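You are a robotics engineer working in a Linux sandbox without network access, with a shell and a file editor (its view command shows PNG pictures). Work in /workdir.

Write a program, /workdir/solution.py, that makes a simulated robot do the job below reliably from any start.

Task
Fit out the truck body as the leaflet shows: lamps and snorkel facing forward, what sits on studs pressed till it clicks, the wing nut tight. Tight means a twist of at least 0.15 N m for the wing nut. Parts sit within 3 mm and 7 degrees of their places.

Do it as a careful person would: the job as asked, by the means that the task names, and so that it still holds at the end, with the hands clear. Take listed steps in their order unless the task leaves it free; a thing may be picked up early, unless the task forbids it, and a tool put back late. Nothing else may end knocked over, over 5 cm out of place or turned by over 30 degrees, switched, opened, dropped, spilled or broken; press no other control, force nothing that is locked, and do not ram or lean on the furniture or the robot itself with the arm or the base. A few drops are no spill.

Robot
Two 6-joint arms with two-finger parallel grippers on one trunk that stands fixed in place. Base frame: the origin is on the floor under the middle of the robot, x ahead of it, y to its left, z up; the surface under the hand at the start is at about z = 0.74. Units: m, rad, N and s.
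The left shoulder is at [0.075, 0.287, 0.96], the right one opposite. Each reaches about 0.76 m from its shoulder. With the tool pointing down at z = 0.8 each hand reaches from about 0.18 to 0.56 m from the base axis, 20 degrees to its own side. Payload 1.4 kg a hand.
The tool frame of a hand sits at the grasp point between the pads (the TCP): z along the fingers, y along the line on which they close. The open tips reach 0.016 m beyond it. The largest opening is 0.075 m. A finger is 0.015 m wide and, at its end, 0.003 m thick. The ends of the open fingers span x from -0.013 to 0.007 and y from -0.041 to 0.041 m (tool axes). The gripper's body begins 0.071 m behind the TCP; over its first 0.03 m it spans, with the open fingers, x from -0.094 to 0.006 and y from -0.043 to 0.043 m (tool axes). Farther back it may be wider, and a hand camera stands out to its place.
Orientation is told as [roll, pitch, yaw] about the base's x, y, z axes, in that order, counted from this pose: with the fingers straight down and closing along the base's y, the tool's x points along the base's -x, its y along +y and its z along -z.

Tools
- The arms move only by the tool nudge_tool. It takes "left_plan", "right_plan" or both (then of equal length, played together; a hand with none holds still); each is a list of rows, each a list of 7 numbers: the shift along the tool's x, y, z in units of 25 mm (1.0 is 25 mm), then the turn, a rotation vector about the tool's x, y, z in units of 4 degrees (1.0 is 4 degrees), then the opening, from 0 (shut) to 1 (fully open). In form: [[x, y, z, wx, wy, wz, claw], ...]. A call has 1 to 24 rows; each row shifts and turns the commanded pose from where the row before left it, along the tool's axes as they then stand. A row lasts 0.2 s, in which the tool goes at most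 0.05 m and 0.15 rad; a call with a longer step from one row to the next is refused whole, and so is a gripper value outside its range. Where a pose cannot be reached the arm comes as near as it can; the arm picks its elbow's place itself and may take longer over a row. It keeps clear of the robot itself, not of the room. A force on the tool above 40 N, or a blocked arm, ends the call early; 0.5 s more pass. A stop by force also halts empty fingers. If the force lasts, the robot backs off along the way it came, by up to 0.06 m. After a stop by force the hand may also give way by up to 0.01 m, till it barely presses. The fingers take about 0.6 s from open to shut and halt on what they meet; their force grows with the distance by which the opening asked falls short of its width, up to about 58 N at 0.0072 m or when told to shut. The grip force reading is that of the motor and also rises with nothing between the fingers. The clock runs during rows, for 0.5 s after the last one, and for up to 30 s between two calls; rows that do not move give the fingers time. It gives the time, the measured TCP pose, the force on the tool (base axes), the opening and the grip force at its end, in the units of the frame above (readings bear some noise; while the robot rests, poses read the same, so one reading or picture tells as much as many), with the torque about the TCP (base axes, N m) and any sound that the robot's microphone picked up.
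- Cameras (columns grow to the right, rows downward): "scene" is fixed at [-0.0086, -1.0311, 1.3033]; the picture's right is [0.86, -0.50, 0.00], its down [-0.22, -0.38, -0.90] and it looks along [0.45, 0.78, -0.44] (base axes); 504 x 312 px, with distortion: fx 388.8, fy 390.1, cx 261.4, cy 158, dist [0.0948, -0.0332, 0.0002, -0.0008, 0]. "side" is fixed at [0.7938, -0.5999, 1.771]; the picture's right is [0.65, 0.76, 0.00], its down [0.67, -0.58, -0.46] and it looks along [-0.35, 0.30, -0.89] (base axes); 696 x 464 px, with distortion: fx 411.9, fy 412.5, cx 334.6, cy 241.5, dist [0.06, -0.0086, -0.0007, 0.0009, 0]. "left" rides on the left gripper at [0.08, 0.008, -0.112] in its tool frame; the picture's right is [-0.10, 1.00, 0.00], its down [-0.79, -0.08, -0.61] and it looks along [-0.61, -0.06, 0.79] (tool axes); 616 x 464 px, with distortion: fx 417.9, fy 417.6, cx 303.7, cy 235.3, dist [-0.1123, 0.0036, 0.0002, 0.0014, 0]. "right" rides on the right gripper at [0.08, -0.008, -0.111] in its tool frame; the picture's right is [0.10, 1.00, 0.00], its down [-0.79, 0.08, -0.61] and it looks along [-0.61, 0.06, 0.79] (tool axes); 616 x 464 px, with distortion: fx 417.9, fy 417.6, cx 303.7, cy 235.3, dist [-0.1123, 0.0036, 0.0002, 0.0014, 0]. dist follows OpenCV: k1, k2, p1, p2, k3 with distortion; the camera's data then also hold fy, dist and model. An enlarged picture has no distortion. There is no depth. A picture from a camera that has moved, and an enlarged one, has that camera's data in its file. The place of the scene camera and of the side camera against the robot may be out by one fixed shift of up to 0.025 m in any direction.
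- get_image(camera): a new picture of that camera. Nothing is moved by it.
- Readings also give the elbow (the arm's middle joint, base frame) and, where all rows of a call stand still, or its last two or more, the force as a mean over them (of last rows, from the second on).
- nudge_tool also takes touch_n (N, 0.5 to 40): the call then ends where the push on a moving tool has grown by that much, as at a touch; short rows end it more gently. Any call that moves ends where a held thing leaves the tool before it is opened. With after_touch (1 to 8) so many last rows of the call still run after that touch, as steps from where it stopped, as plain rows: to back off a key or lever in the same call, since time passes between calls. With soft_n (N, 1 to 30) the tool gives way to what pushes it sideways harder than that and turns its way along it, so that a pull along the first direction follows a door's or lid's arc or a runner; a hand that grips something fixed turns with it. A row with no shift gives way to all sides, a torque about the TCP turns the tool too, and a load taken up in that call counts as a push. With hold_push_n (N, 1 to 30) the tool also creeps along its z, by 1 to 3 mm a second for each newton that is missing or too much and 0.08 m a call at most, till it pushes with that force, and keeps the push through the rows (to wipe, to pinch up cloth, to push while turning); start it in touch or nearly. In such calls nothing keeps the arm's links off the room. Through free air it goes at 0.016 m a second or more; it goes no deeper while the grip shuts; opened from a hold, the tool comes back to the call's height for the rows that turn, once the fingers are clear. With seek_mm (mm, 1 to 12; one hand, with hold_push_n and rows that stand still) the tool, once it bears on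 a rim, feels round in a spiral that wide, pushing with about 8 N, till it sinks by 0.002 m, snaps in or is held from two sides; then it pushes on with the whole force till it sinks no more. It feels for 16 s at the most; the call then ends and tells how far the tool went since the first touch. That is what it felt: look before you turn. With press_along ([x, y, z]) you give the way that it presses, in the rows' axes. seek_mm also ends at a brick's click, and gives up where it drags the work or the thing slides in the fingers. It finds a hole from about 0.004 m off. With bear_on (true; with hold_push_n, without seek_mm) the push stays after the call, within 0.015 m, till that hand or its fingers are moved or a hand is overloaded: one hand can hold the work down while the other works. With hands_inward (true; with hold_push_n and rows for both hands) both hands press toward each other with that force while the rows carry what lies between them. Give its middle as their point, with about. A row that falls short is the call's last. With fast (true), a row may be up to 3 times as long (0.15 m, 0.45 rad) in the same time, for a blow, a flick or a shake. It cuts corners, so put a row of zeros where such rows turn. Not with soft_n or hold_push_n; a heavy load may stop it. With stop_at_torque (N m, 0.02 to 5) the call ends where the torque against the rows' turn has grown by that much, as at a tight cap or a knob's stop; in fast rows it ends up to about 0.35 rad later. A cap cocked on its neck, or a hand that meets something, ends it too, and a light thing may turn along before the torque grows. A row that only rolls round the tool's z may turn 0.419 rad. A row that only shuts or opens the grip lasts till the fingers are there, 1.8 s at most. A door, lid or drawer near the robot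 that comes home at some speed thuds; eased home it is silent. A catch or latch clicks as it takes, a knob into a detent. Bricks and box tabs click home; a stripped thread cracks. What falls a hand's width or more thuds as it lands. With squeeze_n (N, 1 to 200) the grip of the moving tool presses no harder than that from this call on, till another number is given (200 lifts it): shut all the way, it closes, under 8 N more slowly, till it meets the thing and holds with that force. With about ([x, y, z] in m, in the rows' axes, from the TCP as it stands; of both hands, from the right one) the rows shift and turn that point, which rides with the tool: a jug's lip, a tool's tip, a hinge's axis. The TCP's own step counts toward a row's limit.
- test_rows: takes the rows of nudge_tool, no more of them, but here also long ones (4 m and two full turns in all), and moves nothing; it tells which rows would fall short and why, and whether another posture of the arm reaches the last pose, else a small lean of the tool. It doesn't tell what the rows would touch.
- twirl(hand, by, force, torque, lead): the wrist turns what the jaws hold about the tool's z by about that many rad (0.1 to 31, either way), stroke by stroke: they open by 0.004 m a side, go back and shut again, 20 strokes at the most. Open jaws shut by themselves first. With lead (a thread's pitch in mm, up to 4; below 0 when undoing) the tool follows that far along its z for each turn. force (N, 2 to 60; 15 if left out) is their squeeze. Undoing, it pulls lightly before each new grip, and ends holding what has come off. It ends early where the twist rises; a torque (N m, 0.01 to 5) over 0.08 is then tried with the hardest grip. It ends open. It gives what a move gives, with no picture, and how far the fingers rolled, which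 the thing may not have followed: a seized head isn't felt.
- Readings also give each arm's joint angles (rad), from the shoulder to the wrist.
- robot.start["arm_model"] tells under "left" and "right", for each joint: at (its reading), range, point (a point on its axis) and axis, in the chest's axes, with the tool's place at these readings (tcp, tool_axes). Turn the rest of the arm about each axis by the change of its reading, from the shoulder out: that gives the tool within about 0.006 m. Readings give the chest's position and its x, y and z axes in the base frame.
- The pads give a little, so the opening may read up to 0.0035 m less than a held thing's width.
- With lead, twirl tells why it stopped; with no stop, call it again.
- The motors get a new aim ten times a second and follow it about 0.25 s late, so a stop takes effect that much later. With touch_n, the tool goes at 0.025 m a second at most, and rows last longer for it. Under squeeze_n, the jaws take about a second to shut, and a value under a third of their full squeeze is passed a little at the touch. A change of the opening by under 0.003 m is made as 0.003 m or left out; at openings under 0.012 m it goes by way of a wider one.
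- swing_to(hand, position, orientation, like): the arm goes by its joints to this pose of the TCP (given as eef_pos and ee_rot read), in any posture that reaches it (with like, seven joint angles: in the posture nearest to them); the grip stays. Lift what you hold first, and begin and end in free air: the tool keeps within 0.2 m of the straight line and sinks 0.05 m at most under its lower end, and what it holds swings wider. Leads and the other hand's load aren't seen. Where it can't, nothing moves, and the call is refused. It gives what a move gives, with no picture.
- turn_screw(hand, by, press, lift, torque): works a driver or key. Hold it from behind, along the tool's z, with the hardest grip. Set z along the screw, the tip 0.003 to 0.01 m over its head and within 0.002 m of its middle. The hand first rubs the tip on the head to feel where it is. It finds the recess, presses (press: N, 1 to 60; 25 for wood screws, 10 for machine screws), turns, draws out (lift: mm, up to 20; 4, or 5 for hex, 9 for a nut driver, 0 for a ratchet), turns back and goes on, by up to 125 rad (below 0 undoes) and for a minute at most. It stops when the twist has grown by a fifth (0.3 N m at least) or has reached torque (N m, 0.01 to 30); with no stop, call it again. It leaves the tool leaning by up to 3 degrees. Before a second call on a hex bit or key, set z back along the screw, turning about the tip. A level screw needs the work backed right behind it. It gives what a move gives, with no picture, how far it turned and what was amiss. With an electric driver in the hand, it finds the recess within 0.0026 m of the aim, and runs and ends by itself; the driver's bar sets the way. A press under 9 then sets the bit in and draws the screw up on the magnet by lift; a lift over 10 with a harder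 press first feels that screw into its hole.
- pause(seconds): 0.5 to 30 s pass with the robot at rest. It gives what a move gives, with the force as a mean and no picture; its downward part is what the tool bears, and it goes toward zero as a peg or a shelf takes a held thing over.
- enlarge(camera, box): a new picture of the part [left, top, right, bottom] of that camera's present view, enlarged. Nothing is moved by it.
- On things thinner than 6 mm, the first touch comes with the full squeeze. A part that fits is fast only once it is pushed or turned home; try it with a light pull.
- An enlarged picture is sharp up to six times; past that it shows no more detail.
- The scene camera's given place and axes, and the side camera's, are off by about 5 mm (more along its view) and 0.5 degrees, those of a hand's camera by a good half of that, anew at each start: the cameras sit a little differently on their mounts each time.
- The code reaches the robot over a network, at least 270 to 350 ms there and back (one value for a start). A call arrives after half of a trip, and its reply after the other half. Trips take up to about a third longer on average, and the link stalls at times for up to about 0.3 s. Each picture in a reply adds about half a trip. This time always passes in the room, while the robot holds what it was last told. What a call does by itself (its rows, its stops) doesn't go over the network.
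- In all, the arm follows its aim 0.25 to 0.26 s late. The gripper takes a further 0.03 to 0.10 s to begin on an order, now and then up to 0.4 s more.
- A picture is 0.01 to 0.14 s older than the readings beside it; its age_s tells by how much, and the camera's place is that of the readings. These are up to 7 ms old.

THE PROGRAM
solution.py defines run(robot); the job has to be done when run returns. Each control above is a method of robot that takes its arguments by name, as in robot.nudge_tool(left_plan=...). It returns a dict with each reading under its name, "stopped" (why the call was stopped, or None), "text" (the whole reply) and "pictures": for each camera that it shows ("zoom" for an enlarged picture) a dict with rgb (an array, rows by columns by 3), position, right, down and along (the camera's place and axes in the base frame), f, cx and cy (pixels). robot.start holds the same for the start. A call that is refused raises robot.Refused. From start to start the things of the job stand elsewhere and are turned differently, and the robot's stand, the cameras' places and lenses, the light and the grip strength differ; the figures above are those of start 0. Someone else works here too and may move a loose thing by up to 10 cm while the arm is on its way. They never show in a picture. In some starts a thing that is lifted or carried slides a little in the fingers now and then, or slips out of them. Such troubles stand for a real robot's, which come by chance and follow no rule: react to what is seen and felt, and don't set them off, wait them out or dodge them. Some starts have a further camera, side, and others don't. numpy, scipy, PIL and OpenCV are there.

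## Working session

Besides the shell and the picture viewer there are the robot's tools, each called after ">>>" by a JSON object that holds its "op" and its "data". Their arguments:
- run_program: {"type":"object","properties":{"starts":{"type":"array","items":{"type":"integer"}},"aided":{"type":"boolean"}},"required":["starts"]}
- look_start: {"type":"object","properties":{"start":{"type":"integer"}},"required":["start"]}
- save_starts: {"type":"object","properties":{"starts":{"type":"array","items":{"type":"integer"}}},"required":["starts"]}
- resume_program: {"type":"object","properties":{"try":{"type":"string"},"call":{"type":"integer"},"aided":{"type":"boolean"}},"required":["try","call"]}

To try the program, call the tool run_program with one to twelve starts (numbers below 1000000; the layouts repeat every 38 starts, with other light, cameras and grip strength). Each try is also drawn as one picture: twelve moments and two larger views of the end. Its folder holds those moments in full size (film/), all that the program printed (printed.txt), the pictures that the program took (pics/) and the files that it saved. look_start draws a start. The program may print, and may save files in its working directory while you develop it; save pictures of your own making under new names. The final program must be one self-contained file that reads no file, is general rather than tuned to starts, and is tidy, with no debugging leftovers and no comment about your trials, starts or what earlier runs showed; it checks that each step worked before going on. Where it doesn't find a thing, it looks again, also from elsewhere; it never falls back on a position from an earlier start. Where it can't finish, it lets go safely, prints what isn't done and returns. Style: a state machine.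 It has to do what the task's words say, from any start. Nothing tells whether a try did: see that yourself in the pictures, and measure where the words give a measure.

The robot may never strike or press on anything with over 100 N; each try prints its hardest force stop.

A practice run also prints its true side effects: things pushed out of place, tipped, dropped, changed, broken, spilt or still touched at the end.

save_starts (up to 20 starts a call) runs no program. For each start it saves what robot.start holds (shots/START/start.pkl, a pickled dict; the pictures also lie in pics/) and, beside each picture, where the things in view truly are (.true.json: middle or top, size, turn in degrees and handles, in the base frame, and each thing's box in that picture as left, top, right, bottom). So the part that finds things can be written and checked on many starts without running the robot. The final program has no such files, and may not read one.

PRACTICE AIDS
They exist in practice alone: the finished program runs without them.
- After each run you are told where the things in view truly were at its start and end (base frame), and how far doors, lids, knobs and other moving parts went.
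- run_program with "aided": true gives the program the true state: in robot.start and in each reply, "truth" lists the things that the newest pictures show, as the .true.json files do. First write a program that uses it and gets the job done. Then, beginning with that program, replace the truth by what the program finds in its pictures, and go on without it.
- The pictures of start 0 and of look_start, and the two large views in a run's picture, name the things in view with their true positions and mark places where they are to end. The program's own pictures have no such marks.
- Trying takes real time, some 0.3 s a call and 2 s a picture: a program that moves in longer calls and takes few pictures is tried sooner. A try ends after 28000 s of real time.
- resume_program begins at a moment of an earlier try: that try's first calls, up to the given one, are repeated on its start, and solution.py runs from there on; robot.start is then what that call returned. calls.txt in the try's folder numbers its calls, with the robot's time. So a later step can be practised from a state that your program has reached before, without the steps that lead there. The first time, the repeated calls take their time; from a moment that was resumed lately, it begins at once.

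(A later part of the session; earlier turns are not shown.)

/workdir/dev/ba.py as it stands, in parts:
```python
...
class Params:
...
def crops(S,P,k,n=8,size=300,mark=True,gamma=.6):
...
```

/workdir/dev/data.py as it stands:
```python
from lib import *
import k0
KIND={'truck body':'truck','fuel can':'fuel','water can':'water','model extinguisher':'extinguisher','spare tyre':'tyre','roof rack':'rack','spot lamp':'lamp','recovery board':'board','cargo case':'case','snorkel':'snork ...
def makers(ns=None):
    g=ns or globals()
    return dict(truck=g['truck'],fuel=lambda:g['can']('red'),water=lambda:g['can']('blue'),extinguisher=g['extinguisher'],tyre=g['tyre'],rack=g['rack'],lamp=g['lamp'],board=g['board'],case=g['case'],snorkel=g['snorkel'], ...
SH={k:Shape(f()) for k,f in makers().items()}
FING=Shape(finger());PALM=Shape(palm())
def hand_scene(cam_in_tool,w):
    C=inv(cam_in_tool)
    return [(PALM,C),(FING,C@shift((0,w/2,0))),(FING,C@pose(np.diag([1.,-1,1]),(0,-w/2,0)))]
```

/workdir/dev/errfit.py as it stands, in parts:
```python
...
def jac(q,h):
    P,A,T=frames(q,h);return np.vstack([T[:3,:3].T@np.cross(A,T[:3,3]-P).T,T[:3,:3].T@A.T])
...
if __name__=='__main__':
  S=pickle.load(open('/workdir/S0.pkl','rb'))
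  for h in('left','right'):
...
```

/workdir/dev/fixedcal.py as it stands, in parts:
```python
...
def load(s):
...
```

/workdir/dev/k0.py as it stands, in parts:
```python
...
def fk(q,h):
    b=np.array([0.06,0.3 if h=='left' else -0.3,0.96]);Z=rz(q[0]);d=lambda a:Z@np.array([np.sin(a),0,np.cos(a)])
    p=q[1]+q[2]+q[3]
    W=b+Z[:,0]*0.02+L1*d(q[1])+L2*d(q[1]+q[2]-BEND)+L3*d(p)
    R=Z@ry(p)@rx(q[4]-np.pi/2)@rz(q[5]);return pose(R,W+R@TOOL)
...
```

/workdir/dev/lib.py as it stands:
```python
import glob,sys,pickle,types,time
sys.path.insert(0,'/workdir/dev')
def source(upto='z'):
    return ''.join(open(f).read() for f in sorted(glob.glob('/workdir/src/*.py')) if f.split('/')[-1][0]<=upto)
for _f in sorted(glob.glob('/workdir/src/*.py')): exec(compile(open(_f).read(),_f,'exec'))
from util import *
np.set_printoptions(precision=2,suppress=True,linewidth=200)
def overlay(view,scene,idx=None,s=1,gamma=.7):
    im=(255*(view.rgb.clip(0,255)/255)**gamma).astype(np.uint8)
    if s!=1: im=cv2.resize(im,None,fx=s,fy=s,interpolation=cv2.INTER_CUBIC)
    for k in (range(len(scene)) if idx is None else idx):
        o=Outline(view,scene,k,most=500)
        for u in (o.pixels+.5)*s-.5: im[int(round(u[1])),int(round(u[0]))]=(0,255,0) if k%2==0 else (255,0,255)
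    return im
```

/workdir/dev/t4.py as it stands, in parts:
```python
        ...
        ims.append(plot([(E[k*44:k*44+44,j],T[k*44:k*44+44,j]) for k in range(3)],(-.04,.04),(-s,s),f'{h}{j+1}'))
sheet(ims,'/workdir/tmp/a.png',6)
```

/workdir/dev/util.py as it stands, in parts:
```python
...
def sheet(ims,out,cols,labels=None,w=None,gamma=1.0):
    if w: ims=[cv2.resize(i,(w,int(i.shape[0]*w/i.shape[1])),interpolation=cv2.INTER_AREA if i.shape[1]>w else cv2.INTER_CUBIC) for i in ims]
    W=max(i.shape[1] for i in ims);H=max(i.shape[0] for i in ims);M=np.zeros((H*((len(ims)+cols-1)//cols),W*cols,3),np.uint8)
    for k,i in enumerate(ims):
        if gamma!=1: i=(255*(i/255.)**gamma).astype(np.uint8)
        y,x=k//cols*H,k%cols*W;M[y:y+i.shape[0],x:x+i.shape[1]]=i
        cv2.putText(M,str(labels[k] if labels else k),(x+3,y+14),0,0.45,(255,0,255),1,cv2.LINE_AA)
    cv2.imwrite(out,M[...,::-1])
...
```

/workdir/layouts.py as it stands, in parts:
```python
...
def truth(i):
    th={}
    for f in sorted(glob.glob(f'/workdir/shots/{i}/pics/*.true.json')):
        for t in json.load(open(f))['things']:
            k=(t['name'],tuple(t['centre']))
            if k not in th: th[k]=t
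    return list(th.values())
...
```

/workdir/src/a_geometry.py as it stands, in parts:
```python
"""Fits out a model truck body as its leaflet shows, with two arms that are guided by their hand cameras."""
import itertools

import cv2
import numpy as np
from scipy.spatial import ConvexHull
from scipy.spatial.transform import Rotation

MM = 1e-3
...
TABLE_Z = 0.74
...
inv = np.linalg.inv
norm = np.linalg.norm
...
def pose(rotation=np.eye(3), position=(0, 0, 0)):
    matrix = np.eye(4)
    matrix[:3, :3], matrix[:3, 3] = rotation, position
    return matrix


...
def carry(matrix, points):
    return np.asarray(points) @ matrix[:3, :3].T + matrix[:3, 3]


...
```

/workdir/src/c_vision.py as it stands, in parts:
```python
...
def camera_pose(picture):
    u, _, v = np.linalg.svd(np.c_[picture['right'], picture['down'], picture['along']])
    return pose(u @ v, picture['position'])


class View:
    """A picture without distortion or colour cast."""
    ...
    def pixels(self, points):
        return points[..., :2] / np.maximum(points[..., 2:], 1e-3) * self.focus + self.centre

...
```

```bash
cd /workdir; cat runs/013*/log.txt
```

```text
0 up None [0.3313, 0.4737, 0.8275] [0.021, -0.011, 0.012] [0.15, 0.22, 2.0] [0.01, 0.06, 0.07] [-0.002  0.021  0.005 -0.006  0.013  0.01 ]
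0 down None [0.3296, 0.4727, 0.7855] [0.014, 0.001, 0.012] [0.14, 0.42, 1.71] [0.04, 0.05, 0.0] [-0.003  0.014  0.004 -0.012  0.013  0.009]
0 down None [0.3323, 0.4742, 0.7833] [0.019, -0.008, 0.012] [-0.24, 0.0, 1.85] [0.04, 0.07, 0.02] [-0.002  0.02   0.01  -0.014  0.013  0.009]
0 down None [0.3327, 0.4747, 0.7785] [0.021, -0.01, 0.012] [0.11, 0.77, 2.12] [0.01, 0.06, 0.0] [-0.003  0.021  0.009 -0.012  0.014  0.009]
0 down None [0.331, 0.4737, 0.7721] [0.016, -0.003, 0.012] [-0.56, -0.2, 2.07] [0.07, 0.1, 0.0] [-0.003  0.017  0.008 -0.015  0.013  0.009]
0 down None [0.3317, 0.4738, 0.7678] [0.016, -0.005, 0.012] [-0.03, 0.06, 2.23] [0.0, 0.06, 0.02] [-0.003  0.019  0.009 -0.016  0.012  0.009]
0 down None [0.3322, 0.4741, 0.7632] [0.017, -0.005, 0.01] [-0.72, 0.24, 2.39] [0.0, 0.1, 0.03] [-0.002  0.019  0.011 -0.017  0.013  0.008]
0 down None [0.3332, 0.4749, 0.758] [0.018, -0.007, 0.011] [0.09, 0.05, 2.18] [0.02, 0.07, 0.04] [-0.003  0.017  0.014 -0.016  0.013  0.008]
0 down None [0.3333, 0.4748, 0.7558] [0.019, -0.009, 0.011] [0.22, 0.67, 5.77] [-0.11, 0.08, 0.05] [-0.003  0.027  0.012 -0.022  0.013  0.008]
0 down None [0.3332, 0.475, 0.7555] [0.019, -0.009, 0.011] [0.01, 0.58, 8.6] [-0.11, 0.08, 0.04] [-0.003  0.04   0.014 -0.037  0.013  0.008]
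0 2 None [0.333, 0.4758, 0.756] [0.019, -0.007, 0.014] [0.11, -0.59, 4.07] [0.03, 0.01, -0.01] [-0.002  0.007  0.007 -0.012  0.006  0.001]
0 4 None [0.3334, 0.4753, 0.7556] [0.021, -0.007, 0.012] [0.57, 1.08, 4.08] [-0.08, 0.07, 0.02] [ 0.001  0.014  0.01  -0.016  0.012  0.001]
0 8 None [0.3332, 0.4754, 0.7552] [0.018, -0.009, 0.014] [-0.13, 0.32, 7.28] [-0.03, 0.06, 0.05] [-0.002  0.029  0.016 -0.028  0.017  0.001]
0 12 None [0.3333, 0.4751, 0.7551] [0.017, -0.009, 0.012] [-0.42, 0.13, 10.69] [-0.03, 0.08, -0.03] [-0.001  0.043  0.024 -0.043  0.026 -0.001]
0 16 None [0.3333, 0.4749, 0.7548] [0.017, -0.009, 0.012] [0.14, 0.57, 14.38] [-0.09, 0.13, 0.01] [-0.001  0.058  0.03  -0.055  0.035 -0.001]
0 20 None [0.333, 0.4749, 0.7543] [0.017, -0.009, 0.012] [1.5, 1.51, 19.12] [-0.1, 0.16, 0.01] [-0.001  0.073  0.036 -0.067  0.044 -0.002]
0 26 None [0.3329, 0.4747, 0.7538] [0.016, -0.007, 0.012] [0.49, 1.06, 23.46] [-0.13, 0.13, 0.01] [-0.001  0.093  0.048 -0.089  0.058 -0.002]
0 32 None [0.3308, 0.4737, 0.7524] [0.012, -0.002, 0.013] [1.1, 1.0, 28.76] [-0.08, 0.16, 0.0] [-0.002  0.114  0.054 -0.11   0.07  -0.002]
0 16 None [0.333, 0.4753, 0.7549] [0.017, -0.009, 0.012] [1.35, 0.93, 16.63] [-0.03, 0.09, 0.03] [-0.002  0.059  0.03  -0.056  0.035 -0.002]
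0 4 None [0.3333, 0.4755, 0.7557] [0.021, -0.009, 0.012] [1.07, 0.28, 6.29] [-0.03, -0.02, -0.02] [-0.     0.015  0.008 -0.014  0.011  0.   ]
0 up None [0.326, 0.4704, 0.8099] [0.005, 0.017, 0.012] None [0.07, 0.01, 0.04] [-0.002 -0.022 -0.016  0.025  0.012  0.01 ]
1 up None [0.4178, 0.4701, 0.8125] [0.007, -0.567, -0.008] [4.51, 2.1, -1.59] [0.07, 0.11, -0.01] [ 0.006 -0.025  0.014 -0.017  0.019 -0.009]
1 down None [0.4212, 0.4725, 0.7856] [0.023, -0.593, -0.019] [0.6, -0.13, 2.07] [0.02, 0.12, 0.01] [ 0.004  0.013  0.013 -0.026  0.016 -0.013]
1 down None [0.4235, 0.4745, 0.7838] [0.029, -0.602, -0.021] [0.88, -0.48, 2.65] [0.04, 0.12, 0.02] [ 0.002  0.018  0.018 -0.026  0.016 -0.013]
1 down None [0.4235, 0.4744, 0.7788] [0.03, -0.604, -0.021] [0.28, 0.2, 2.12] [0.05, 0.16, 0.0] [ 0.002  0.02   0.014 -0.021  0.016 -0.012]
1 down None [0.423, 0.4743, 0.7737] [0.03, -0.604, -0.019] [0.44, 0.15, 2.65] [0.06, 0.11, 0.01] [ 0.002  0.021  0.011 -0.019  0.017 -0.01 ]
1 down None [0.4231, 0.4744, 0.7683] [0.03, -0.604, -0.019] [0.44, 0.34, 2.59] [0.05, 0.08, 0.01] [ 0.002  0.02   0.011 -0.018  0.017 -0.01 ]
1 down None [0.4229, 0.474, 0.7635] [0.03, -0.604, -0.019] [0.45, -0.02, 2.92] [0.04, 0.09, -0.01] [ 0.003  0.022  0.008 -0.017  0.017 -0.01 ]
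1 down None [0.4234, 0.4742, 0.7585] [0.03, -0.604, -0.019] [0.12, -0.05, 2.54] [0.04, 0.13, 0.01] [ 0.003  0.021  0.01  -0.018  0.017 -0.01 ]
1 down None [0.4235, 0.4744, 0.7576] [0.03, -0.606, -0.02] [-1.82, -0.6, 7.05] [0.0, 0.15, -0.04] [ 0.002  0.035  0.01  -0.031  0.015 -0.011]
1 2 None [0.4236, 0.4743, 0.758] [0.031, -0.606, -0.019] [-0.63, -0.48, 4.11] [0.07, 0.01, 0.01] [ 0.001  0.011  0.006  0.018 -0.002  0.002]
1 4 None [0.4231, 0.4747, 0.7578] [0.03, -0.606, -0.019] [0.64, 0.37, 4.08] [-0.01, 0.06, 0.03] [-0.001  0.02   0.011  0.036 -0.009 -0.001]
1 8 None [0.4228, 0.474, 0.7571] [0.031, -0.602, -0.019] [1.33, 0.83, 6.21] [-0.05, -0.01, -0.02] [ 0.002  0.038  0.023  0.072 -0.013  0.   ]
1 12 None [0.4219, 0.4744, 0.7564] [0.031, -0.599, -0.017] [1.41, 0.62, 10.28] [-0.04, 0.0, 0.02] [ 0.     0.056  0.035  0.107 -0.02  -0.   ]
1 16 None [0.42, 0.4743, 0.7552] [0.028, -0.592, -0.014] [0.04, -0.28, 13.09] [-0.04, -0.04, 0.04] [-0.001  0.074  0.047  0.138 -0.028 -0.002]
1 20 None [0.4183, 0.4731, 0.7539] [0.026, -0.586, -0.012] [0.92, 0.52, 17.01] [-0.05, -0.02, 0.01] [ 0.     0.092  0.055  0.174 -0.034 -0.001]
1 26 None [0.4158, 0.4729, 0.7515] [0.023, -0.579, -0.007] [1.01, 0.2, 22.75] [0.02, -0.07, 0.04] [-0.002  0.117  0.069  0.229 -0.045 -0.001]
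1 32 stopped in row 6 (left hand): the arm was blocked (hand on something outside); the commanded pose is now the measured one [0.423, 0.4743, 0.7573] [0.032, -0.603, -0.019] [0.6, 0.18, 25.67] [0.01, -0.05, -0.03] [ 0.001  0.153  0.096  0.292 -0.064 -0.002]
time_s: 71.1
left_eef_pos: [0.423, 0.4743, 0.7573]
left_ee_rot: [0.032, -0.603, -0.019]
left_ft_force: [-1.5, -0.7, 5.6]
left_mean force: [0.6, 0.18, 25.67]
left_moment: [0.01, -0.05, -0.03]
left_width: 0.0
left_finger_force: 40.3
left_joint angles: [-0.51, 0.557, 0.0, 2.183, -0.15, 1.309, -0.445]
left_elbow: [0.199, 0.3778, 1.1839]
right_eef_pos: [0.3101, -0.2436, 1.0013]
right_ee_rot: [0.012, 0.002, 0.005]
right_ft_force: [-0.5, 0.3, -0.4]
right_mean force: [0.22, -0.03, -0.25]
right_moment: [0.01, 0.0, 0.02]
right_width: 0.0751
right_finger_force: 0.1
right_joint angles: [0.183, 0.106, 0.0, 1.63, 1.405, 1.559, 0.178]
right_elbow: [0.107, -0.2911, 1.223]
left joints allow a turn about the tool's z of: [1.571, -2.618]
chest position: [-0.0003, -0.0004, 0.9599]
chest axes: [[1.0, 0.0, 0.0001], [0.0, 1.0, 0.0001], [-0.0001, -0.0001, 1.0]]
stops so far: 1
stopped in row 6 (left hand): the arm was blocked (hand on something outside); the commanded pose is now the measured one
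1 up None [0.4717, 0.4986, 0.9336] [0.412, -1.014, -0.325] None [0.03, 0.06, 0.04] [-0.017  0.225 -0.085  0.355 -0.049 -0.   ]
2 up None [0.3604, 0.4472, 0.8196] [0.478, -0.094, 0.791] [-4.48, -0.62, -0.07] [-0.07, -0.06, -0.03] [ 0.     0.012 -0.014  0.015 -0.02  -0.016]
2 down None [0.3628, 0.4488, 0.7863] [0.482, -0.093, 0.792] [0.01, -0.2, 1.62] [-0.11, 0.07, -0.04] [-0.001  0.014  0.01  -0.015 -0.017 -0.015]
2 down None [0.3648, 0.4495, 0.7828] [0.476, -0.101, 0.792] [-0.31, -0.18, 2.24] [-0.12, 0.03, -0.04] [-0.001  0.02   0.01  -0.01  -0.018 -0.017]
2 down None [0.3643, 0.4492, 0.7785] [0.476, -0.101, 0.792] [0.07, -0.18, 2.05] [-0.08, 0.07, -0.06] [-0.001  0.024  0.006 -0.011 -0.018 -0.016]
2 down None [0.3649, 0.449, 0.7743] [0.476, -0.103, 0.792] [0.04, 0.03, 2.38] [-0.14, 0.06, 0.0] [ 0.     0.026  0.007 -0.012 -0.018 -0.015]
2 down None [0.3647, 0.4489, 0.7681] [0.477, -0.101, 0.792] [0.45, -0.02, 1.99] [-0.1, 0.08, -0.04] [ 0.     0.023  0.007 -0.011 -0.018 -0.015]
2 down None [0.365, 0.449, 0.7639] [0.477, -0.101, 0.792] [-0.16, -0.08, 2.15] [-0.12, 0.03, -0.05] [ 0.     0.024  0.008 -0.014 -0.018 -0.015]
2 down None [0.3649, 0.4486, 0.7581] [0.478, -0.1, 0.792] [-0.52, -0.13, 2.1] [-0.11, 0.04, -0.03] [ 0.001  0.022  0.008 -0.013 -0.017 -0.013]
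2 down None [0.3651, 0.4488, 0.7547] [0.478, -0.101, 0.792] [-0.02, -0.55, 3.32] [-0.11, 0.09, -0.02] [ 0.001  0.026  0.008 -0.017 -0.017 -0.013]
2 down None [0.3655, 0.4491, 0.7543] [0.478, -0.103, 0.793] [-0.9, -1.0, 5.87] [-0.12, 0.03, 0.01] [ 0.001  0.037  0.009 -0.028 -0.016 -0.012]
2 2 None [0.3653, 0.449, 0.7549] [0.478, -0.101, 0.792] [0.62, -0.21, 2.91] [-0.06, -0.04, 0.01] [-0.     0.009  0.004 -0.017  0.01  -0.005]
2 4 None [0.366, 0.4487, 0.7546] [0.476, -0.103, 0.793] [0.26, 0.37, 3.74] [-0.03, 0.02, 0.03] [ 0.001  0.016  0.007 -0.03   0.019 -0.008]
2 8 None [0.3665, 0.4482, 0.7538] [0.473, -0.103, 0.794] [-1.78, 0.05, 6.91] [0.0, 0.04, 0.02] [ 0.001  0.031  0.013 -0.057  0.038 -0.015]
2 12 None [0.3664, 0.4481, 0.7533] [0.469, -0.101, 0.796] [0.72, 0.11, 10.35] [0.0, 0.12, 0.04] [-0.001  0.046  0.019 -0.085  0.054 -0.024]
2 16 None [0.3664, 0.4481, 0.7528] [0.468, -0.101, 0.796] [0.72, 0.39, 14.21] [-0.01, 0.18, 0.0] [-0.001  0.061  0.024 -0.112  0.075 -0.033]
2 20 None [0.3669, 0.4478, 0.7522] [0.468, -0.101, 0.796] [-0.93, -0.06, 18.25] [0.0, 0.14, 0.05] [ 0.     0.074  0.032 -0.141  0.096 -0.04 ]
2 26 None [0.3669, 0.4477, 0.7515] [0.466, -0.102, 0.796] [-0.65, -0.07, 23.94] [-0.03, 0.19, 0.03] [-0.     0.098  0.039 -0.18   0.126 -0.053]
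2 32 None [0.3668, 0.4474, 0.7509] [0.466, -0.101, 0.798] [-1.13, -0.07, 30.03] [0.02, 0.15, 0.05] [ 0.     0.12   0.049 -0.225  0.157 -0.062]
2 16 None [0.3665, 0.4483, 0.7526] [0.47, -0.101, 0.796] [1.53, -0.57, 17.08] [0.05, 0.0, 0.01] [-0.001  0.059  0.026 -0.113  0.076 -0.032]
2 4 None [0.3661, 0.4484, 0.7544] [0.477, -0.103, 0.792] [1.31, 0.01, 6.27] [-0.01, -0.03, 0.02] [ 0.002  0.016  0.007 -0.03   0.02  -0.007]
2 up None [0.3551, 0.4459, 0.8077] [0.496, -0.072, 0.793] None [-0.07, -0.07, -0.02] [ 0.001 -0.02  -0.025  0.027 -0.015 -0.01 ]
```

```bash
cd /workdir/dev; export OMP_NUM_THREADS=1 OPENBLAS_NUM_THREADS=1
python - <<'E'
import sys;sys.path.insert(0,'/workdir')
from layouts import truth
for t in truth(0): print({k:v for k,v in t.items() if k not in('box',)})
from ba import *
S=pickle.load(open('/workdir/S0.pkl','rb'));P=Params();ims=[]
for a in('rack','tyre'):
    k=[t['kind'] for t in S['things']].index(a);ims+=crops(S,P,k,4,480,mark=False,gamma=.45)
sheet(ims,'/workdir/tmp/a.png',4)
E
```

```text
{'name': 'truck body', 'centre': [0.56, -0.126, 0.818], 'size': [0.486, 0.19, 0.156], 'yaw': -104.0, 'tilt': 0, 'foot_top_z': [0.74, 0.896]}
{'name': 'fuel can', 'centre': [0.44, 0.321, 0.763], 'size': [0.016, 0.034, 0.046], 'yaw': -100.0, 'tilt': 0, 'foot_top_z': [0.74, 0.786]}
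{'name': 'water can', 'centre': [0.27, 0.335, 0.763], 'size': [0.016, 0.034, 0.046], 'yaw': -54.0, 'tilt': 0, 'foot_top_z': [0.74, 0.786]}
{'name': 'model extinguisher', 'centre': [0.596, 0.177, 0.763], 'size': [0.014, 0.014, 0.047], 'yaw': -40.0, 'tilt': 0, 'foot_top_z': [0.74, 0.787]}
{'name': 'spare tyre', 'centre': [0.549, 0.311, 0.757], 'size': [0.094, 0.094, 0.034], 'yaw': -94.0, 'tilt': 0, 'foot_top_z': [0.74, 0.774]}
{'name': 'roof rack', 'centre': [0.612, -0.508, 0.756], 'size': [0.137, 0.16, 0.032], 'yaw': -59.0, 'tilt': 0, 'foot_top_z': [0.74, 0.772]}
{'name': 'spot lamp', 'centre': [0.303, -0.168, 0.747], 'size': [0.014, 0.02, 0.029], 'yaw': -122.0, 'tilt': 90, 'foot_top_z': [0.74, 0.754]}
{'name': 'spot lamp', 'centre': [0.371, -0.049, 0.747], 'size': [0.014, 0.02, 0.029], 'yaw': -43.0, 'tilt': 90, 'foot_top_z': [0.74, 0.754]}
{'name': 'spot lamp', 'centre': [0.251, -0.501, 0.747], 'size': [0.014, 0.02, 0.029], 'yaw': -157.0, 'tilt': 90, 'foot_top_z': [0.74, 0.754]}
{'name': 'spot lamp', 'centre': [0.362, -0.111, 0.747], 'size': [0.014, 0.02, 0.029], 'yaw': 95.0, 'tilt': 90, 'foot_top_z': [0.74, 0.754]}
{'name': 'recovery board', 'centre': [0.27, 0.024, 0.756], 'size': [0.1, 0.028, 0.008], 'yaw': -92.0, 'tilt': 0, 'foot_top_z': [0.752, 0.76]}
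{'name': 'recovery board', 'centre': [0.32, 0.022, 0.756], 'size': [0.1, 0.028, 0.008], 'yaw': -92.0, 'tilt': 0, 'foot_top_z': [0.752, 0.76]}
{'name': 'cargo case', 'centre': [0.304, -0.221, 0.754], 'size': [0.057, 0.035, 0.028], 'yaw': 5.0, 'tilt': 0, 'foot_top_z': [0.74, 0.768]}
{'name': 'snorkel', 'centre': [0.374, -0.552, 0.748], 'size': [0.02, 0.018, 0.071], 'yaw': 111.0, 'tilt': 93, 'foot_top_z': [0.737, 0.759]}
{'name': 'winch', 'centre': [0.239, -0.387, 0.751], 'size': [0.022, 0.046, 0.027], 'yaw': -24.0, 'tilt': 93, 'foot_top_z': [0.739, 0.762]}
{'name': 'bull bar', 'centre': [0.328, -0.382, 0.748], 'size': [0.022, 0.138, 0.076], 'yaw': -170.0, 'tilt': 96, 'foot_top_z': [0.733, 0.763]}
```

View /workdir/tmp/a.png

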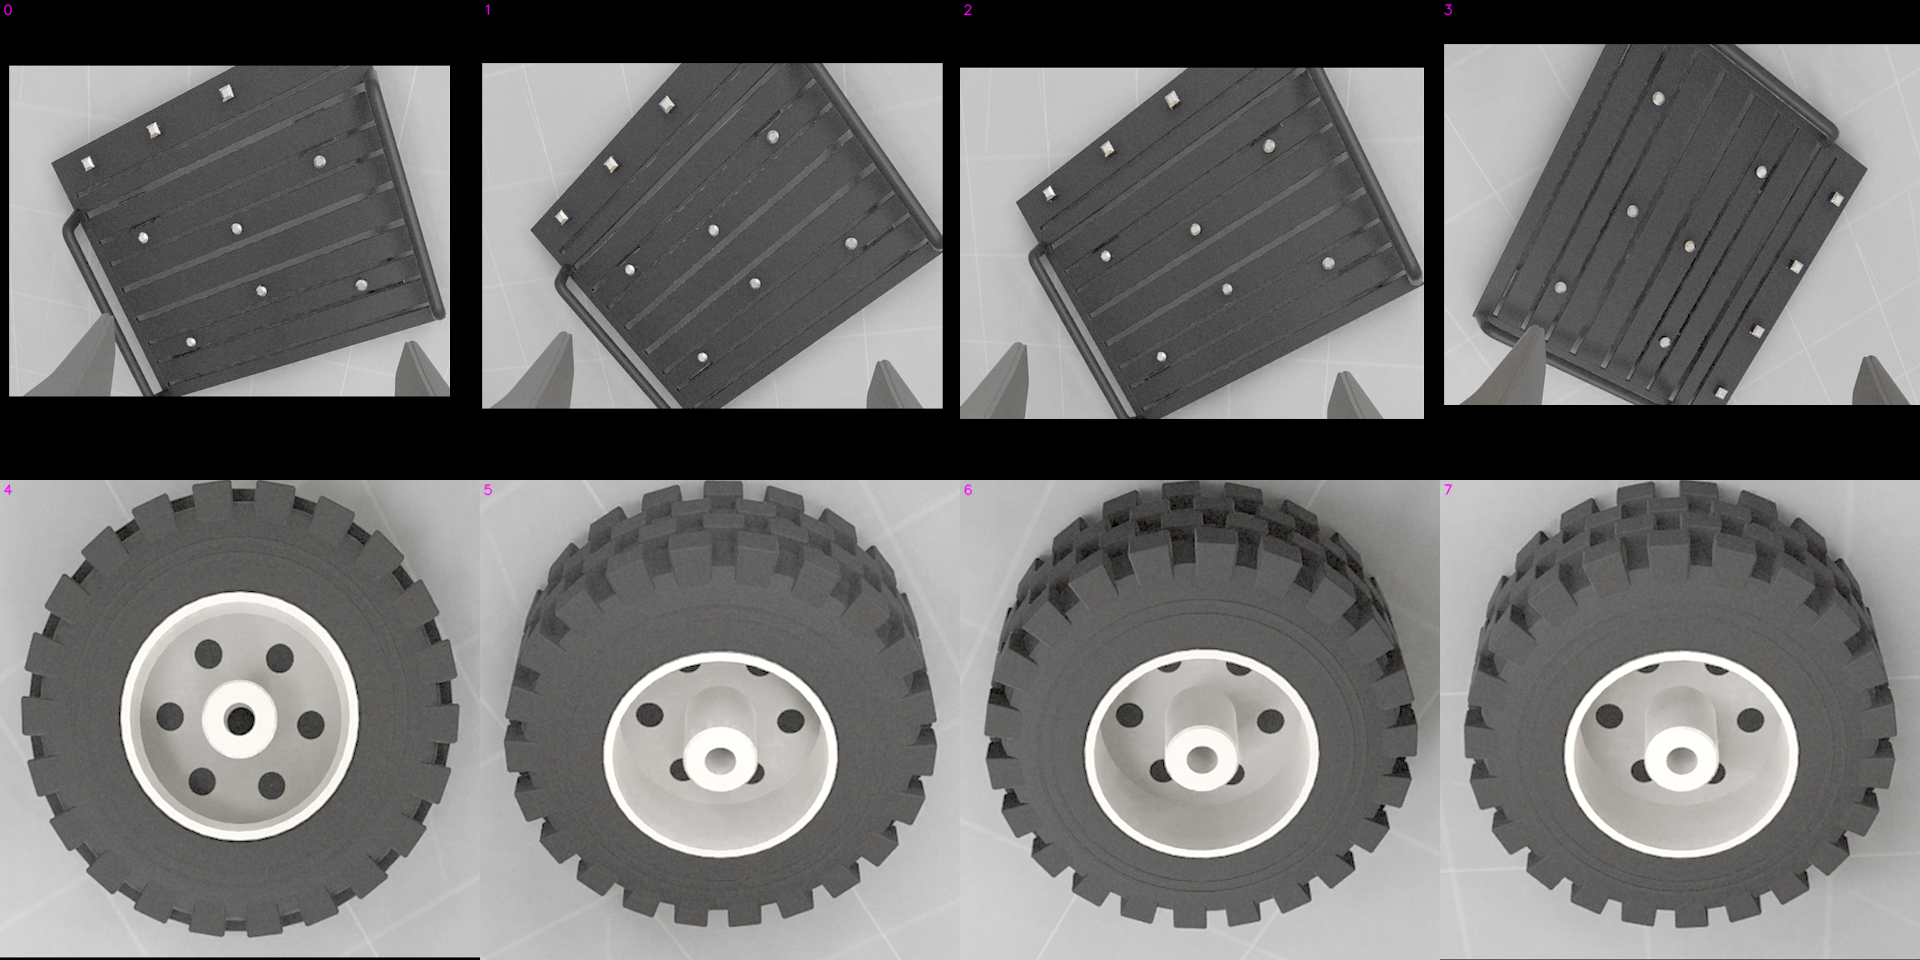

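```bash
cd /workdir/dev; export OMP_NUM_THREADS=1 OPENBLAS_NUM_THREADS=1; cat survey3.py survey4.py | head -60; python - <<'E'
from lib import *
D=pickle.load(open('/workdir/grip.pkl','rb'))
print(type(D),len(D)); 
L=D if isinstance(D,list) else D['log']
for l in L[:40]: print({k:(v if isinstance(v,(str,int,float)) else type(v).__name__) for k,v in l.items()})
import json
s=pickle.load(open('/workdir/shots/3/start.pkl','rb'));print(s.keys());print(s['arm_model']['left'])
for i in range(38):
    s=pickle.load(open(f'/workdir/shots/{i}/start.pkl','rb'));print(s['chest position'],list(s['pictures']),end=';') if i<6 else 0
E
```

```text
import pickle
def run(robot):
    log=[];out=open('log.txt','w')
    def sw(h,p,o): return robot.swing_to(hand=h,position=p,orientation=o)
    sw('left',[0.25,0.4,1.0],[0,0,0.3])
    for p,o in (([0.42,-0.47,0.9],[0,-0.1,0]),([0.42,-0.47,0.9],[0,-0.1,1.0]),([0.42,-0.47,0.9],[0,-0.1,-1.3]),([0.55,-0.47,0.95],[0,-1.3,-0.5])):
        sw('right',p,o);r=robot.pause(seconds=2)
        T=read_pose(r,'right');X=(T@[-0.0,0,-0.07,1])[:3]
        for c in('scene','side'):
            q=robot.start['pictures'][c];H,W=q['rgb'].shape[:2];u=proj(q,X)[0];w=0.19/np.linalg.norm(X-q['position'])*q['f']
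            log.append(dict(cam=c,T=T,w=r['right_width'],zoom=robot.enlarge(camera=c,box=[max(0,u[0]-w),max(0,u[1]-w*H/W),min(W,u[0]+w),min(H,u[1]+w*H/W)])['pictures']['zoom']))
    sw('right',[0.25,-0.62,0.84],[0,0.3,-1.0])
    for g in(1,.6,.3,0.1,0):
        r=robot.nudge_tool(right_plan=[[0,0,0,0,0,0,g]]*5);log.append(dict(cam='right',T=read_pose(r,'right'),w=r['right_width'],pic=robot.get_image(camera='right')['pictures']['right']))
        print(g,r['right_width'],r['right_finger_force'],r['right_eef_pos'],r['right_ee_rot'],file=out)
    def show(t,r): print(t,r['time_s'],r['stopped'],r['right_eef_pos'],r['right_ee_rot'],r['right_ft_force'],r['right_joint angles'],file=out)
    show('swing to .42 -.45 .85',sw('right',[0.42,-0.45,0.85],[0,0,0]))
    for k in range(3): show('zero',robot.nudge_tool(right_plan=[[0,0,0,0,0,0,1]]*2))
    for k in range(2): show('pause',robot.pause(seconds=2))
    for ax in range(3):
      for d in(1,1,1,1,-1,-1,-1,-1,5,-5):
        row=[0.]*6+[1];row[ax]=d/25;show(f'ax{ax} {d}mm',robot.nudge_tool(right_plan=[row,[0]*6+[1]]))
    for k in range(2): show('pause',robot.pause(seconds=2))
    pickle.dump(log,open('grip.pkl','wb'))
import pickle
def run(robot):
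    log=[];H=('left','right');cmd={}
    def rows(h,qs):
        out=[]
        for q in qs:
            T=fk(q,h);D=inv(cmd[h])@T;cmd[h]=T
            out.append([*map(float,D[:3,3]/0.025),*map(float,np.degrees(Rot.from_matrix(D[:3,:3]).as_rotvec())/4),1])
        return out
    def rec(tag,r,q): log.append(dict(tag=tag,q={h:q[h].copy() for h in H},r={k:v for k,v in r.items() if k not in('pictures','text','truth')}))
    for post,(p,o) in enumerate((([0.33,0.4,0.97],[0,-0.1,0.2]),([0.55,0.35,1.0],[0.3,-0.8,0.3]))):
        q={}
        for h in H:
            s=1 if h=='left' else -1
            P=[p[0],s*p[1],p[2]];O=[s*o[0],o[1],s*o[2]]
            r=robot.swing_to(hand=h,position=P,orientation=O);cmd[h]=pose(rz(O[2])@ry(O[1])@rx(O[0])@DOWN,P);q[h]=ik(cmd[h],h,0)
        rec('swing',r,q)
        def step(d,tag,n=1):
            for h in H: q[h]=q[h]+d
            rec(tag,robot.nudge_tool(**{h+'_plan':rows(h,[q[h]]*n) for h in H}),q)
        u=np.array([1,-1,-1,1,1,1])*np.array([.004,.004,.004,.008,.008,.008])
        rec('pause',robot.pause(seconds=2),q)
        for s in[1]*8+[-1]*16+[1]*12: step(s*u,'stair')
        for k in range(3): rec('pause',robot.pause(seconds=1),q)
        for s in(-10,10,-10,10):
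            step(s*u,'jump')
            for k in range(3): rec('pause',robot.pause(seconds=0.5),q)
        rng=np.random.default_rng(0)
        for k in range(12): step(rng.normal(size=6)*u*4,'rand',3)
    pickle.dump(log,open('dyn.pkl','wb'))
<class 'list'> 13
{'cam': 'scene', 'T': 'ndarray', 'w': 0.0751, 'zoom': 'dict'}
{'cam': 'side', 'T': 'ndarray', 'w': 0.0751, 'zoom': 'dict'}
{'cam': 'scene', 'T': 'ndarray', 'w': 0.0751, 'zoom': 'dict'}
{'cam': 'side', 'T': 'ndarray', 'w': 0.0751, 'zoom': 'dict'}
{'cam': 'scene', 'T': 'ndarray', 'w': 0.0751, 'zoom': 'dict'}
{'cam': 'side', 'T': 'ndarray', 'w': 0.0751, 'zoom': 'dict'}
{'cam': 'scene', 'T': 'ndarray', 'w': 0.0751, 'zoom': 'dict'}
{'cam': 'side', 'T': 'ndarray', 'w': 0.0751, 'zoom': 'dict'}
{'cam': 'right', 'T': 'ndarray', 'w': 0.0751, 'pic': 'dict'}
{'cam': 'right', 'T': 'ndarray', 'w': 0.0451, 'pic': 'dict'}
{'cam': 'right', 'T': 'ndarray', 'w': 0.0229, 'pic': 'dict'}
{'cam': 'right', 'T': 'ndarray', 'w': 0.0081, 'pic': 'dict'}
{'cam': 'right', 'T': 'ndarray', 'w': 0.0, 'pic': 'dict'}
dict_keys(['stopped', 'text', 'time_s', 'left_eef_pos', 'left_ee_rot', 'left_ft_force', 'left_moment', 'left_width', 'left_finger_force', 'left_joint angles', 'left_elbow', 'right_eef_pos', 'right_ee_rot', 'right_ft_force', 'right_moment', 'right_width', 'right_finger_force', 'right_joint angles', 'right_elbow', 'chest position', 'chest axes', 'pictures', 'arm_model'])
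{'at': [0.79901, 0.35343, 0.0, 1.31388, 1.46555, 1.58057, 0.78313], 'range': [[-2.58309, 3.01942], [-1.53589, 2.05949], [0.0, 0.0], [0.03491, 3.05433], [-1.53589, 1.53589], [0.03491, 3.10669], [-2.05949, 2.05949]], 'point': [[0.06, 0.3, -0.0409], [0.0739, 0.2856, 0.0], [0.0739, 0.2856, 0.0], [0.1377, 0.2202, 0.2477], [0.3118, 0.0412, 0.2838], [0.3398, 0.0125, 0.2101], [0.3127, 0.0408, 0.1745]], 'axis': [[0.0, 0.0, -1.0], [0.7167, 0.6974, 0.0], [0.0, 0.0, 0.0], [0.7167, 0.6974, 0.0], [0.7167, 0.6974, 0.0], [0.6973, -0.7167, 0.0087], [-0.0131, -0.0006, 0.9999]], 'slides': [False, False, False, False, False, False, False], 'tcp': [0.2704, 0.0416, 0.0429], 'tool_axes': [[-0.9998, 0.0159, -0.0131], [0.0158, 0.9999, 0.0008], [0.0131, 0.0006, -0.9999]]}
[-0.0001, -0.0003, 0.9599] ['scene', 'right', 'left', 'side'];[-0.0001, 0.0, 0.9599] ['scene', 'right', 'left', 'side'];[0.0002, -0.0001, 0.9599] ['scene', 'right', 'left', 'side'];[-0.0, -0.0, 0.96] ['scene', 'right', 'left', 'side'];[0.0001, 0.0002, 0.9598] ['scene', 'right', 'left', 'side'];[-0.0, -0.0001, 0.96] ['scene', 'right', 'left', 'side'];
```

```bash
cd /workdir; export OMP_NUM_THREADS=1 OPENBLAS_NUM_THREADS=1; cat > src/d_arm.py <<'E'


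# ---------------------------------------------------------------- the arms (all functions take stacks of postures or poses)

HANDS = ('left', 'right')
SHOULDERS = {'left': np.array([0.06, 0.3, 0.96]), 'right': np.array([0.06, -0.3, 0.96])}
OFFSET, UPPER_ARM, FOREARM, BEND, WRIST = 0.02, 0.264, 0.25224, 0.2402, 0.074
TOOL = np.array([0.0442, 0, 0.166])
DOWN = np.diag([-1.0, 1, -1])
LOWEST = np.array([-1.9, -1.536, 0.5, -1.536, 0.035, -2.059])
HIGHEST = np.array([1.9, 2.059, 3.054, 1.536, 3.107, 2.059])
STIFFNESS = np.array([80.0, 80, 80, 10, 10, 10])
OPEN = 0.075


def turns(axis, angles):
    matrices = np.zeros(np.shape(angles) + (3, 3))
    a, b = (axis + 1) % 3, (axis + 2) % 3
    matrices[..., axis, axis] = 1
    matrices[..., a, a] = matrices[..., b, b] = np.cos(angles)
    matrices[..., b, a], matrices[..., a, b] = np.sin(angles), -np.sin(angles)
    return matrices


def poses(rotations, positions):
    matrices = np.zeros(np.broadcast_shapes(np.shape(rotations)[:-2], np.shape(positions)[:-1]) + (4, 4))
    matrices[..., :3, :3], matrices[..., :3, 3], matrices[..., 3, 3] = rotations, positions, 1
    return matrices


def chain(hand, q):
    """A point on each joint's axis, the axes, and the tool's pose."""
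    base = turns(2, q[..., 0])
    links = [base @ turns(1, angle) for angle in (q[..., 1], q[..., 1] + q[..., 2] - BEND, q[..., 1:4].sum(-1))]
    points = [SHOULDERS[hand] + OFFSET * base[..., 0]]
    for link, length in zip(links, (UPPER_ARM, FOREARM, WRIST)):
        points.append(points[-1] + length * link[..., 2])
    tool = links[2] @ turns(0, q[..., 4] - np.pi / 2) @ turns(2, q[..., 5])
    points = [points[0] - OFFSET * base[..., 0]] + points + points[-1:]
    axes = [base[..., 2], base[..., 1], base[..., 1], base[..., 1], links[2][..., 0], tool[..., 2]]
    return np.stack(points, -2), np.stack(axes, -2), poses(tool, points[-1] + tool @ TOOL)


def forward(hand, q):
    return chain(hand, np.asarray(q, float))[2]


def jacobian(hand, q):
    """The tool's step in its own axes for a turn of each joint."""
    points, axes, tool = chain(hand, q)
    return np.hstack([np.cross(axes, tool[:3, 3] - points) @ tool[:3, :3], axes @ tool[:3, :3]]).T


def backward(hand, tool):
    """The posture for a tool pose, and how far its joints are from their limits (below 0: out of reach)."""
    wrist = tool[..., :3, 3] - tool[..., :3, :3] @ TOOL - SHOULDERS[hand]
    swivel = np.arctan2(wrist[..., 1], wrist[..., 0])
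    local = turns(2, -swivel) @ tool[..., :3, :3]
    sway = np.arccos(local[..., 1, 2].clip(-1, 1))
    pitch = (np.arctan2(local[..., 0, 2], local[..., 2, 2]) + 1) % (2 * np.pi) - 1
    roll = np.arctan2(local[..., 1, 0], local[..., 1, 1])
    out = np.hypot(wrist[..., 0], wrist[..., 1]) - OFFSET - WRIST * np.sin(pitch)
    up = wrist[..., 2] - WRIST * np.cos(pitch)
    cosine = (out ** 2 + up ** 2 - UPPER_ARM ** 2 - FOREARM ** 2) / (2 * UPPER_ARM * FOREARM)
    elbow = np.arccos(cosine.clip(-1, 1))
    lean = np.arctan2(out, up) - np.arctan2(FOREARM * np.sin(elbow), UPPER_ARM + FOREARM * np.cos(elbow))
    q = np.stack([swivel, lean, elbow + BEND, pitch - lean - elbow - BEND, sway, roll], -1)
    return q, slack(q)


def slack(q):
    return np.minimum(q - LOWEST, HIGHEST - q).min(-1)


def read_pose(reply, hand):
    return pose(Rotation.from_euler('xyz', reply[hand + '_ee_rot']).as_matrix() @ DOWN, reply[hand + '_eef_pos'])


# ---------------------------------------------------------------- keeping clear

def finger_balls():
    """Points all over the finger on the tool's +y side."""
    ribs = np.array([(16, -6.2, 2.9, 2.4), (-8, -25, 6.6, 5.2), (-32, -41, 16, 9), (-60, -66, 26, 18)]).T
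    heights = np.array([16, 12, 8, 3, -2, -8, -16, -24, -32, -42, -56])
    backs, thick, thin = (np.interp(-heights, -ribs[0], row) for row in ribs[1:])
    return MM * np.array([(5.8 + share * (back - 5.8), outer * (a + share * (b - a)), z, 0)
                          for z, back, a, b in zip(heights, backs, thick, thin) for share in (0, 0.5, 1) for outer in (0, 1)])


FINGER_BALLS = finger_balls()
PALM_BALLS = MM * np.array([(x, y, -82, 13) for x in (-83, -64, -44, -24, -5) for y in (-36, -12, 12, 36)] +
                           [(-44, 0, z, 32) for z in (-110, -135, -165)] + [(-85, y, -108, 22) for y in (-14, 14)] +
                           [(87, 0, -121, 24), (58, 0, -131, 14), (34, 0, -128, 14), (10, 0, -120, 16)])


def hand_balls(opening):
    fingers = FINGER_BALLS + (0, opening / 2, 0, 0)
    return np.vstack([fingers, fingers * (1, -1, 1, 1), PALM_BALLS])


def link_balls(hand, q):
    """Balls along the arm from the middle of the upper arm to the wrist."""
    points = chain(hand, q)[0]
    spots = [points[..., k, :] + share * (points[..., k + 1, :] - points[..., k, :])
             for k, shares in ((1, (0.6, 0.8, 1)), (2, (0.2, 0.4, 0.6, 0.8, 1)), (3, (0.5, 1))) for share in shares]
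    spots = np.stack(spots, -2)
    return np.concatenate([spots, np.full(spots.shape[:-1] + (1,), 0.045)], -1)


def placed(tools, balls):
    """Balls that ride on each of a stack of poses."""
    spots = balls[:, :3] @ np.swapaxes(tools[..., :3, :3], -1, -2) + tools[..., None, :3, 3]
    return np.concatenate([spots, np.broadcast_to(balls[:, 3:], spots.shape[:-1] + (1,))], -1)


class Solid(Shape):
    """A shape with a table of distances from its surface, and with points that stand for that surface."""

    def __init__(self, pieces):
        super().__init__(pieces)
        self.step = step = np.clip(self.radius / 100, 0.7 * MM, 2 * MM if len(pieces) > 9 else 6 * MM)
        self.origin = self.corners.min(0) - 5 * step
        size = np.ceil((self.corners.max(0) - self.origin) / step).astype(int) + 6
        near = np.full(size, np.inf, np.float32)
        for hull in self.hulls:
            low, high = (((end - self.origin) / step).astype(int) for end in (hull.corners.min(0), hull.corners.max(0)))
            cell = tuple(slice(a - 3, b + 5) for a, b in zip(low, high))
            x, y, z = (self.origin[k] + step * index.astype(np.float32) for k, index in enumerate(np.ogrid[cell]))
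            near[cell] = np.minimum(near[cell], functools.reduce(np.maximum, (a * x + b * y + d + c * z for a, b, c, d in hull.planes)))
        far = step * ndimage.distance_transform_edt(near > step / 2)
        self.field = np.where(far > 2 * step, far, np.minimum(near, far + step / 2)).astype(np.float32)
        cloud = np.vstack([self.corners, self.origin + step * np.argwhere(np.abs(near) < step / 2)[::7]])
        cloud = cloud[self.distance(cloud) > -step]
        chosen, spread = [], norm(cloud - self.middle, axis=1)
        for _ in range(int(np.clip(self.radius / MM * 1.5, 50, 300))):
            chosen.append(cloud[spread.argmax()])
            spread = np.minimum(spread, norm(cloud - chosen[-1], axis=1))
        self.balls = np.c_[chosen, np.zeros(len(chosen))]

    def distance(self, points):
        index = (points - self.origin) / self.step
        inside = index.clip(0, np.array(self.field.shape) - 1)
        beyond = self.step * norm(index - inside, axis=1)
        value = ndimage.map_coordinates(self.field, inside.T, order=1)
        return np.where(beyond > 0, np.hypot(value, beyond), value)


def clearance(balls, obstacles, floor=TABLE_Z, enough=0.04):
    """For each set of balls, its least distance from the table and from a list of (solid, pose)."""
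    least = np.minimum(balls[..., 2] - balls[..., 3] - floor, enough)
    spots, radii, least = balls[..., :3].reshape(-1, 3), balls[..., 3].ravel(), least.ravel()
    for solid, place in obstacles:
        corners = carry(place, solid.corners)
        reach = enough + radii.max(initial=0)
        low, high = corners.min(0) - reach, corners.max(0) + reach
        near = np.flatnonzero((spots[:, 2] < high[2]) & (spots[:, 1] > low[1]) & (spots[:, 1] < high[1]))
        near = near[(spots[near, 0] > low[0]) & (spots[near, 0] < high[0])]
        if len(near):
            least[near] = np.minimum(least[near], solid.distance(carry(inv(place), spots[near])) - radii[near])
    return least.reshape(balls.shape[:-1]).min(-1)
E
python - <<'E'
import re
p='/workdir/src/a_geometry.py';s=open(p).read()
s=s.replace("import itertools\n","import functools\nimport itertools\n").replace("import numpy as np\n","import numpy as np\nfrom scipy import ndimage\n");open(p,'w').write(s)
E
cd dev; python - <<'E'
from data import *
rng=np.random.default_rng(0)
q=rng.uniform(LOWEST+.1,HIGHEST-.1,(2000,6));T=forward('left',q);q2,s=backward('left',T);ok=np.abs(q2-q).max(1)<1e-6;print(ok.mean(),np.abs(T[5]-k0.fk(q[5],'left')).max())
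import errfit;print(np.abs(errfit.jac(q[0],'right')-jacobian('right',q[0])).max())
for k,f in makers().items():
    t=time.time();s=Solid(f());print(k,s.field.shape,len(s.balls),round(time.time()-t,2),end='; ')
D=pickle.load(open('/workdir/grip.pkl','rb'));ims=[]
for l in D[:8]:
    v=View(l['zoom']);C=inv(camera_pose(l['zoom']))@l['T']
    sc=hand_scene(inv(C),l['w']);
    best=None
    im=(255*(v.rgb.clip(0,255)/255)**.5).astype(np.uint8);im=cv2.resize(im,(660,int(660*im.shape[0]/im.shape[1])));s=660/v.size[0]
    qq=backward('right',l['T'])[0];B=np.vstack([placed(l['T'],hand_balls(l['w'])),link_balls('right',qq)])
    P=carry(inv(camera_pose(l['zoom'])),B[:,:3]);U=v.pixels(P)*s
    for u,p,r in zip(U,P,B[:,3]): cv2.circle(im,tuple(int(x) for x in u),int(r*v.focus[0]/p[2]*s),(0,255,0),1)
    ims.append(im)
sheet(ims,'/workdir/tmp/a.png',3)
E
```

```text
0.8315 0.0
0.0
truck (254, 108, 89) 300 0.75; fuel (33, 59, 76) 50 0.02; water (33, 59, 76) 50 0.02; extinguisher (31, 31, 77) 50 0.02; tyre (145, 145, 61) 74 0.45; rack (142, 164, 41) 156 0.14; lamp (32, 40, 52) 50 0.02; board (154, 51, 22) 77 0.02; case (92, 63, 51) 52 0.07; snorkel (40, 36, 112) 56 0.02; winch (42, 77, 50) 50 0.03; bull_bar (39, 185, 108) 119 0.08; cooler (61, 84, 63) 52 0.08; nut (30, 57, 38) 50 0.01; 
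```

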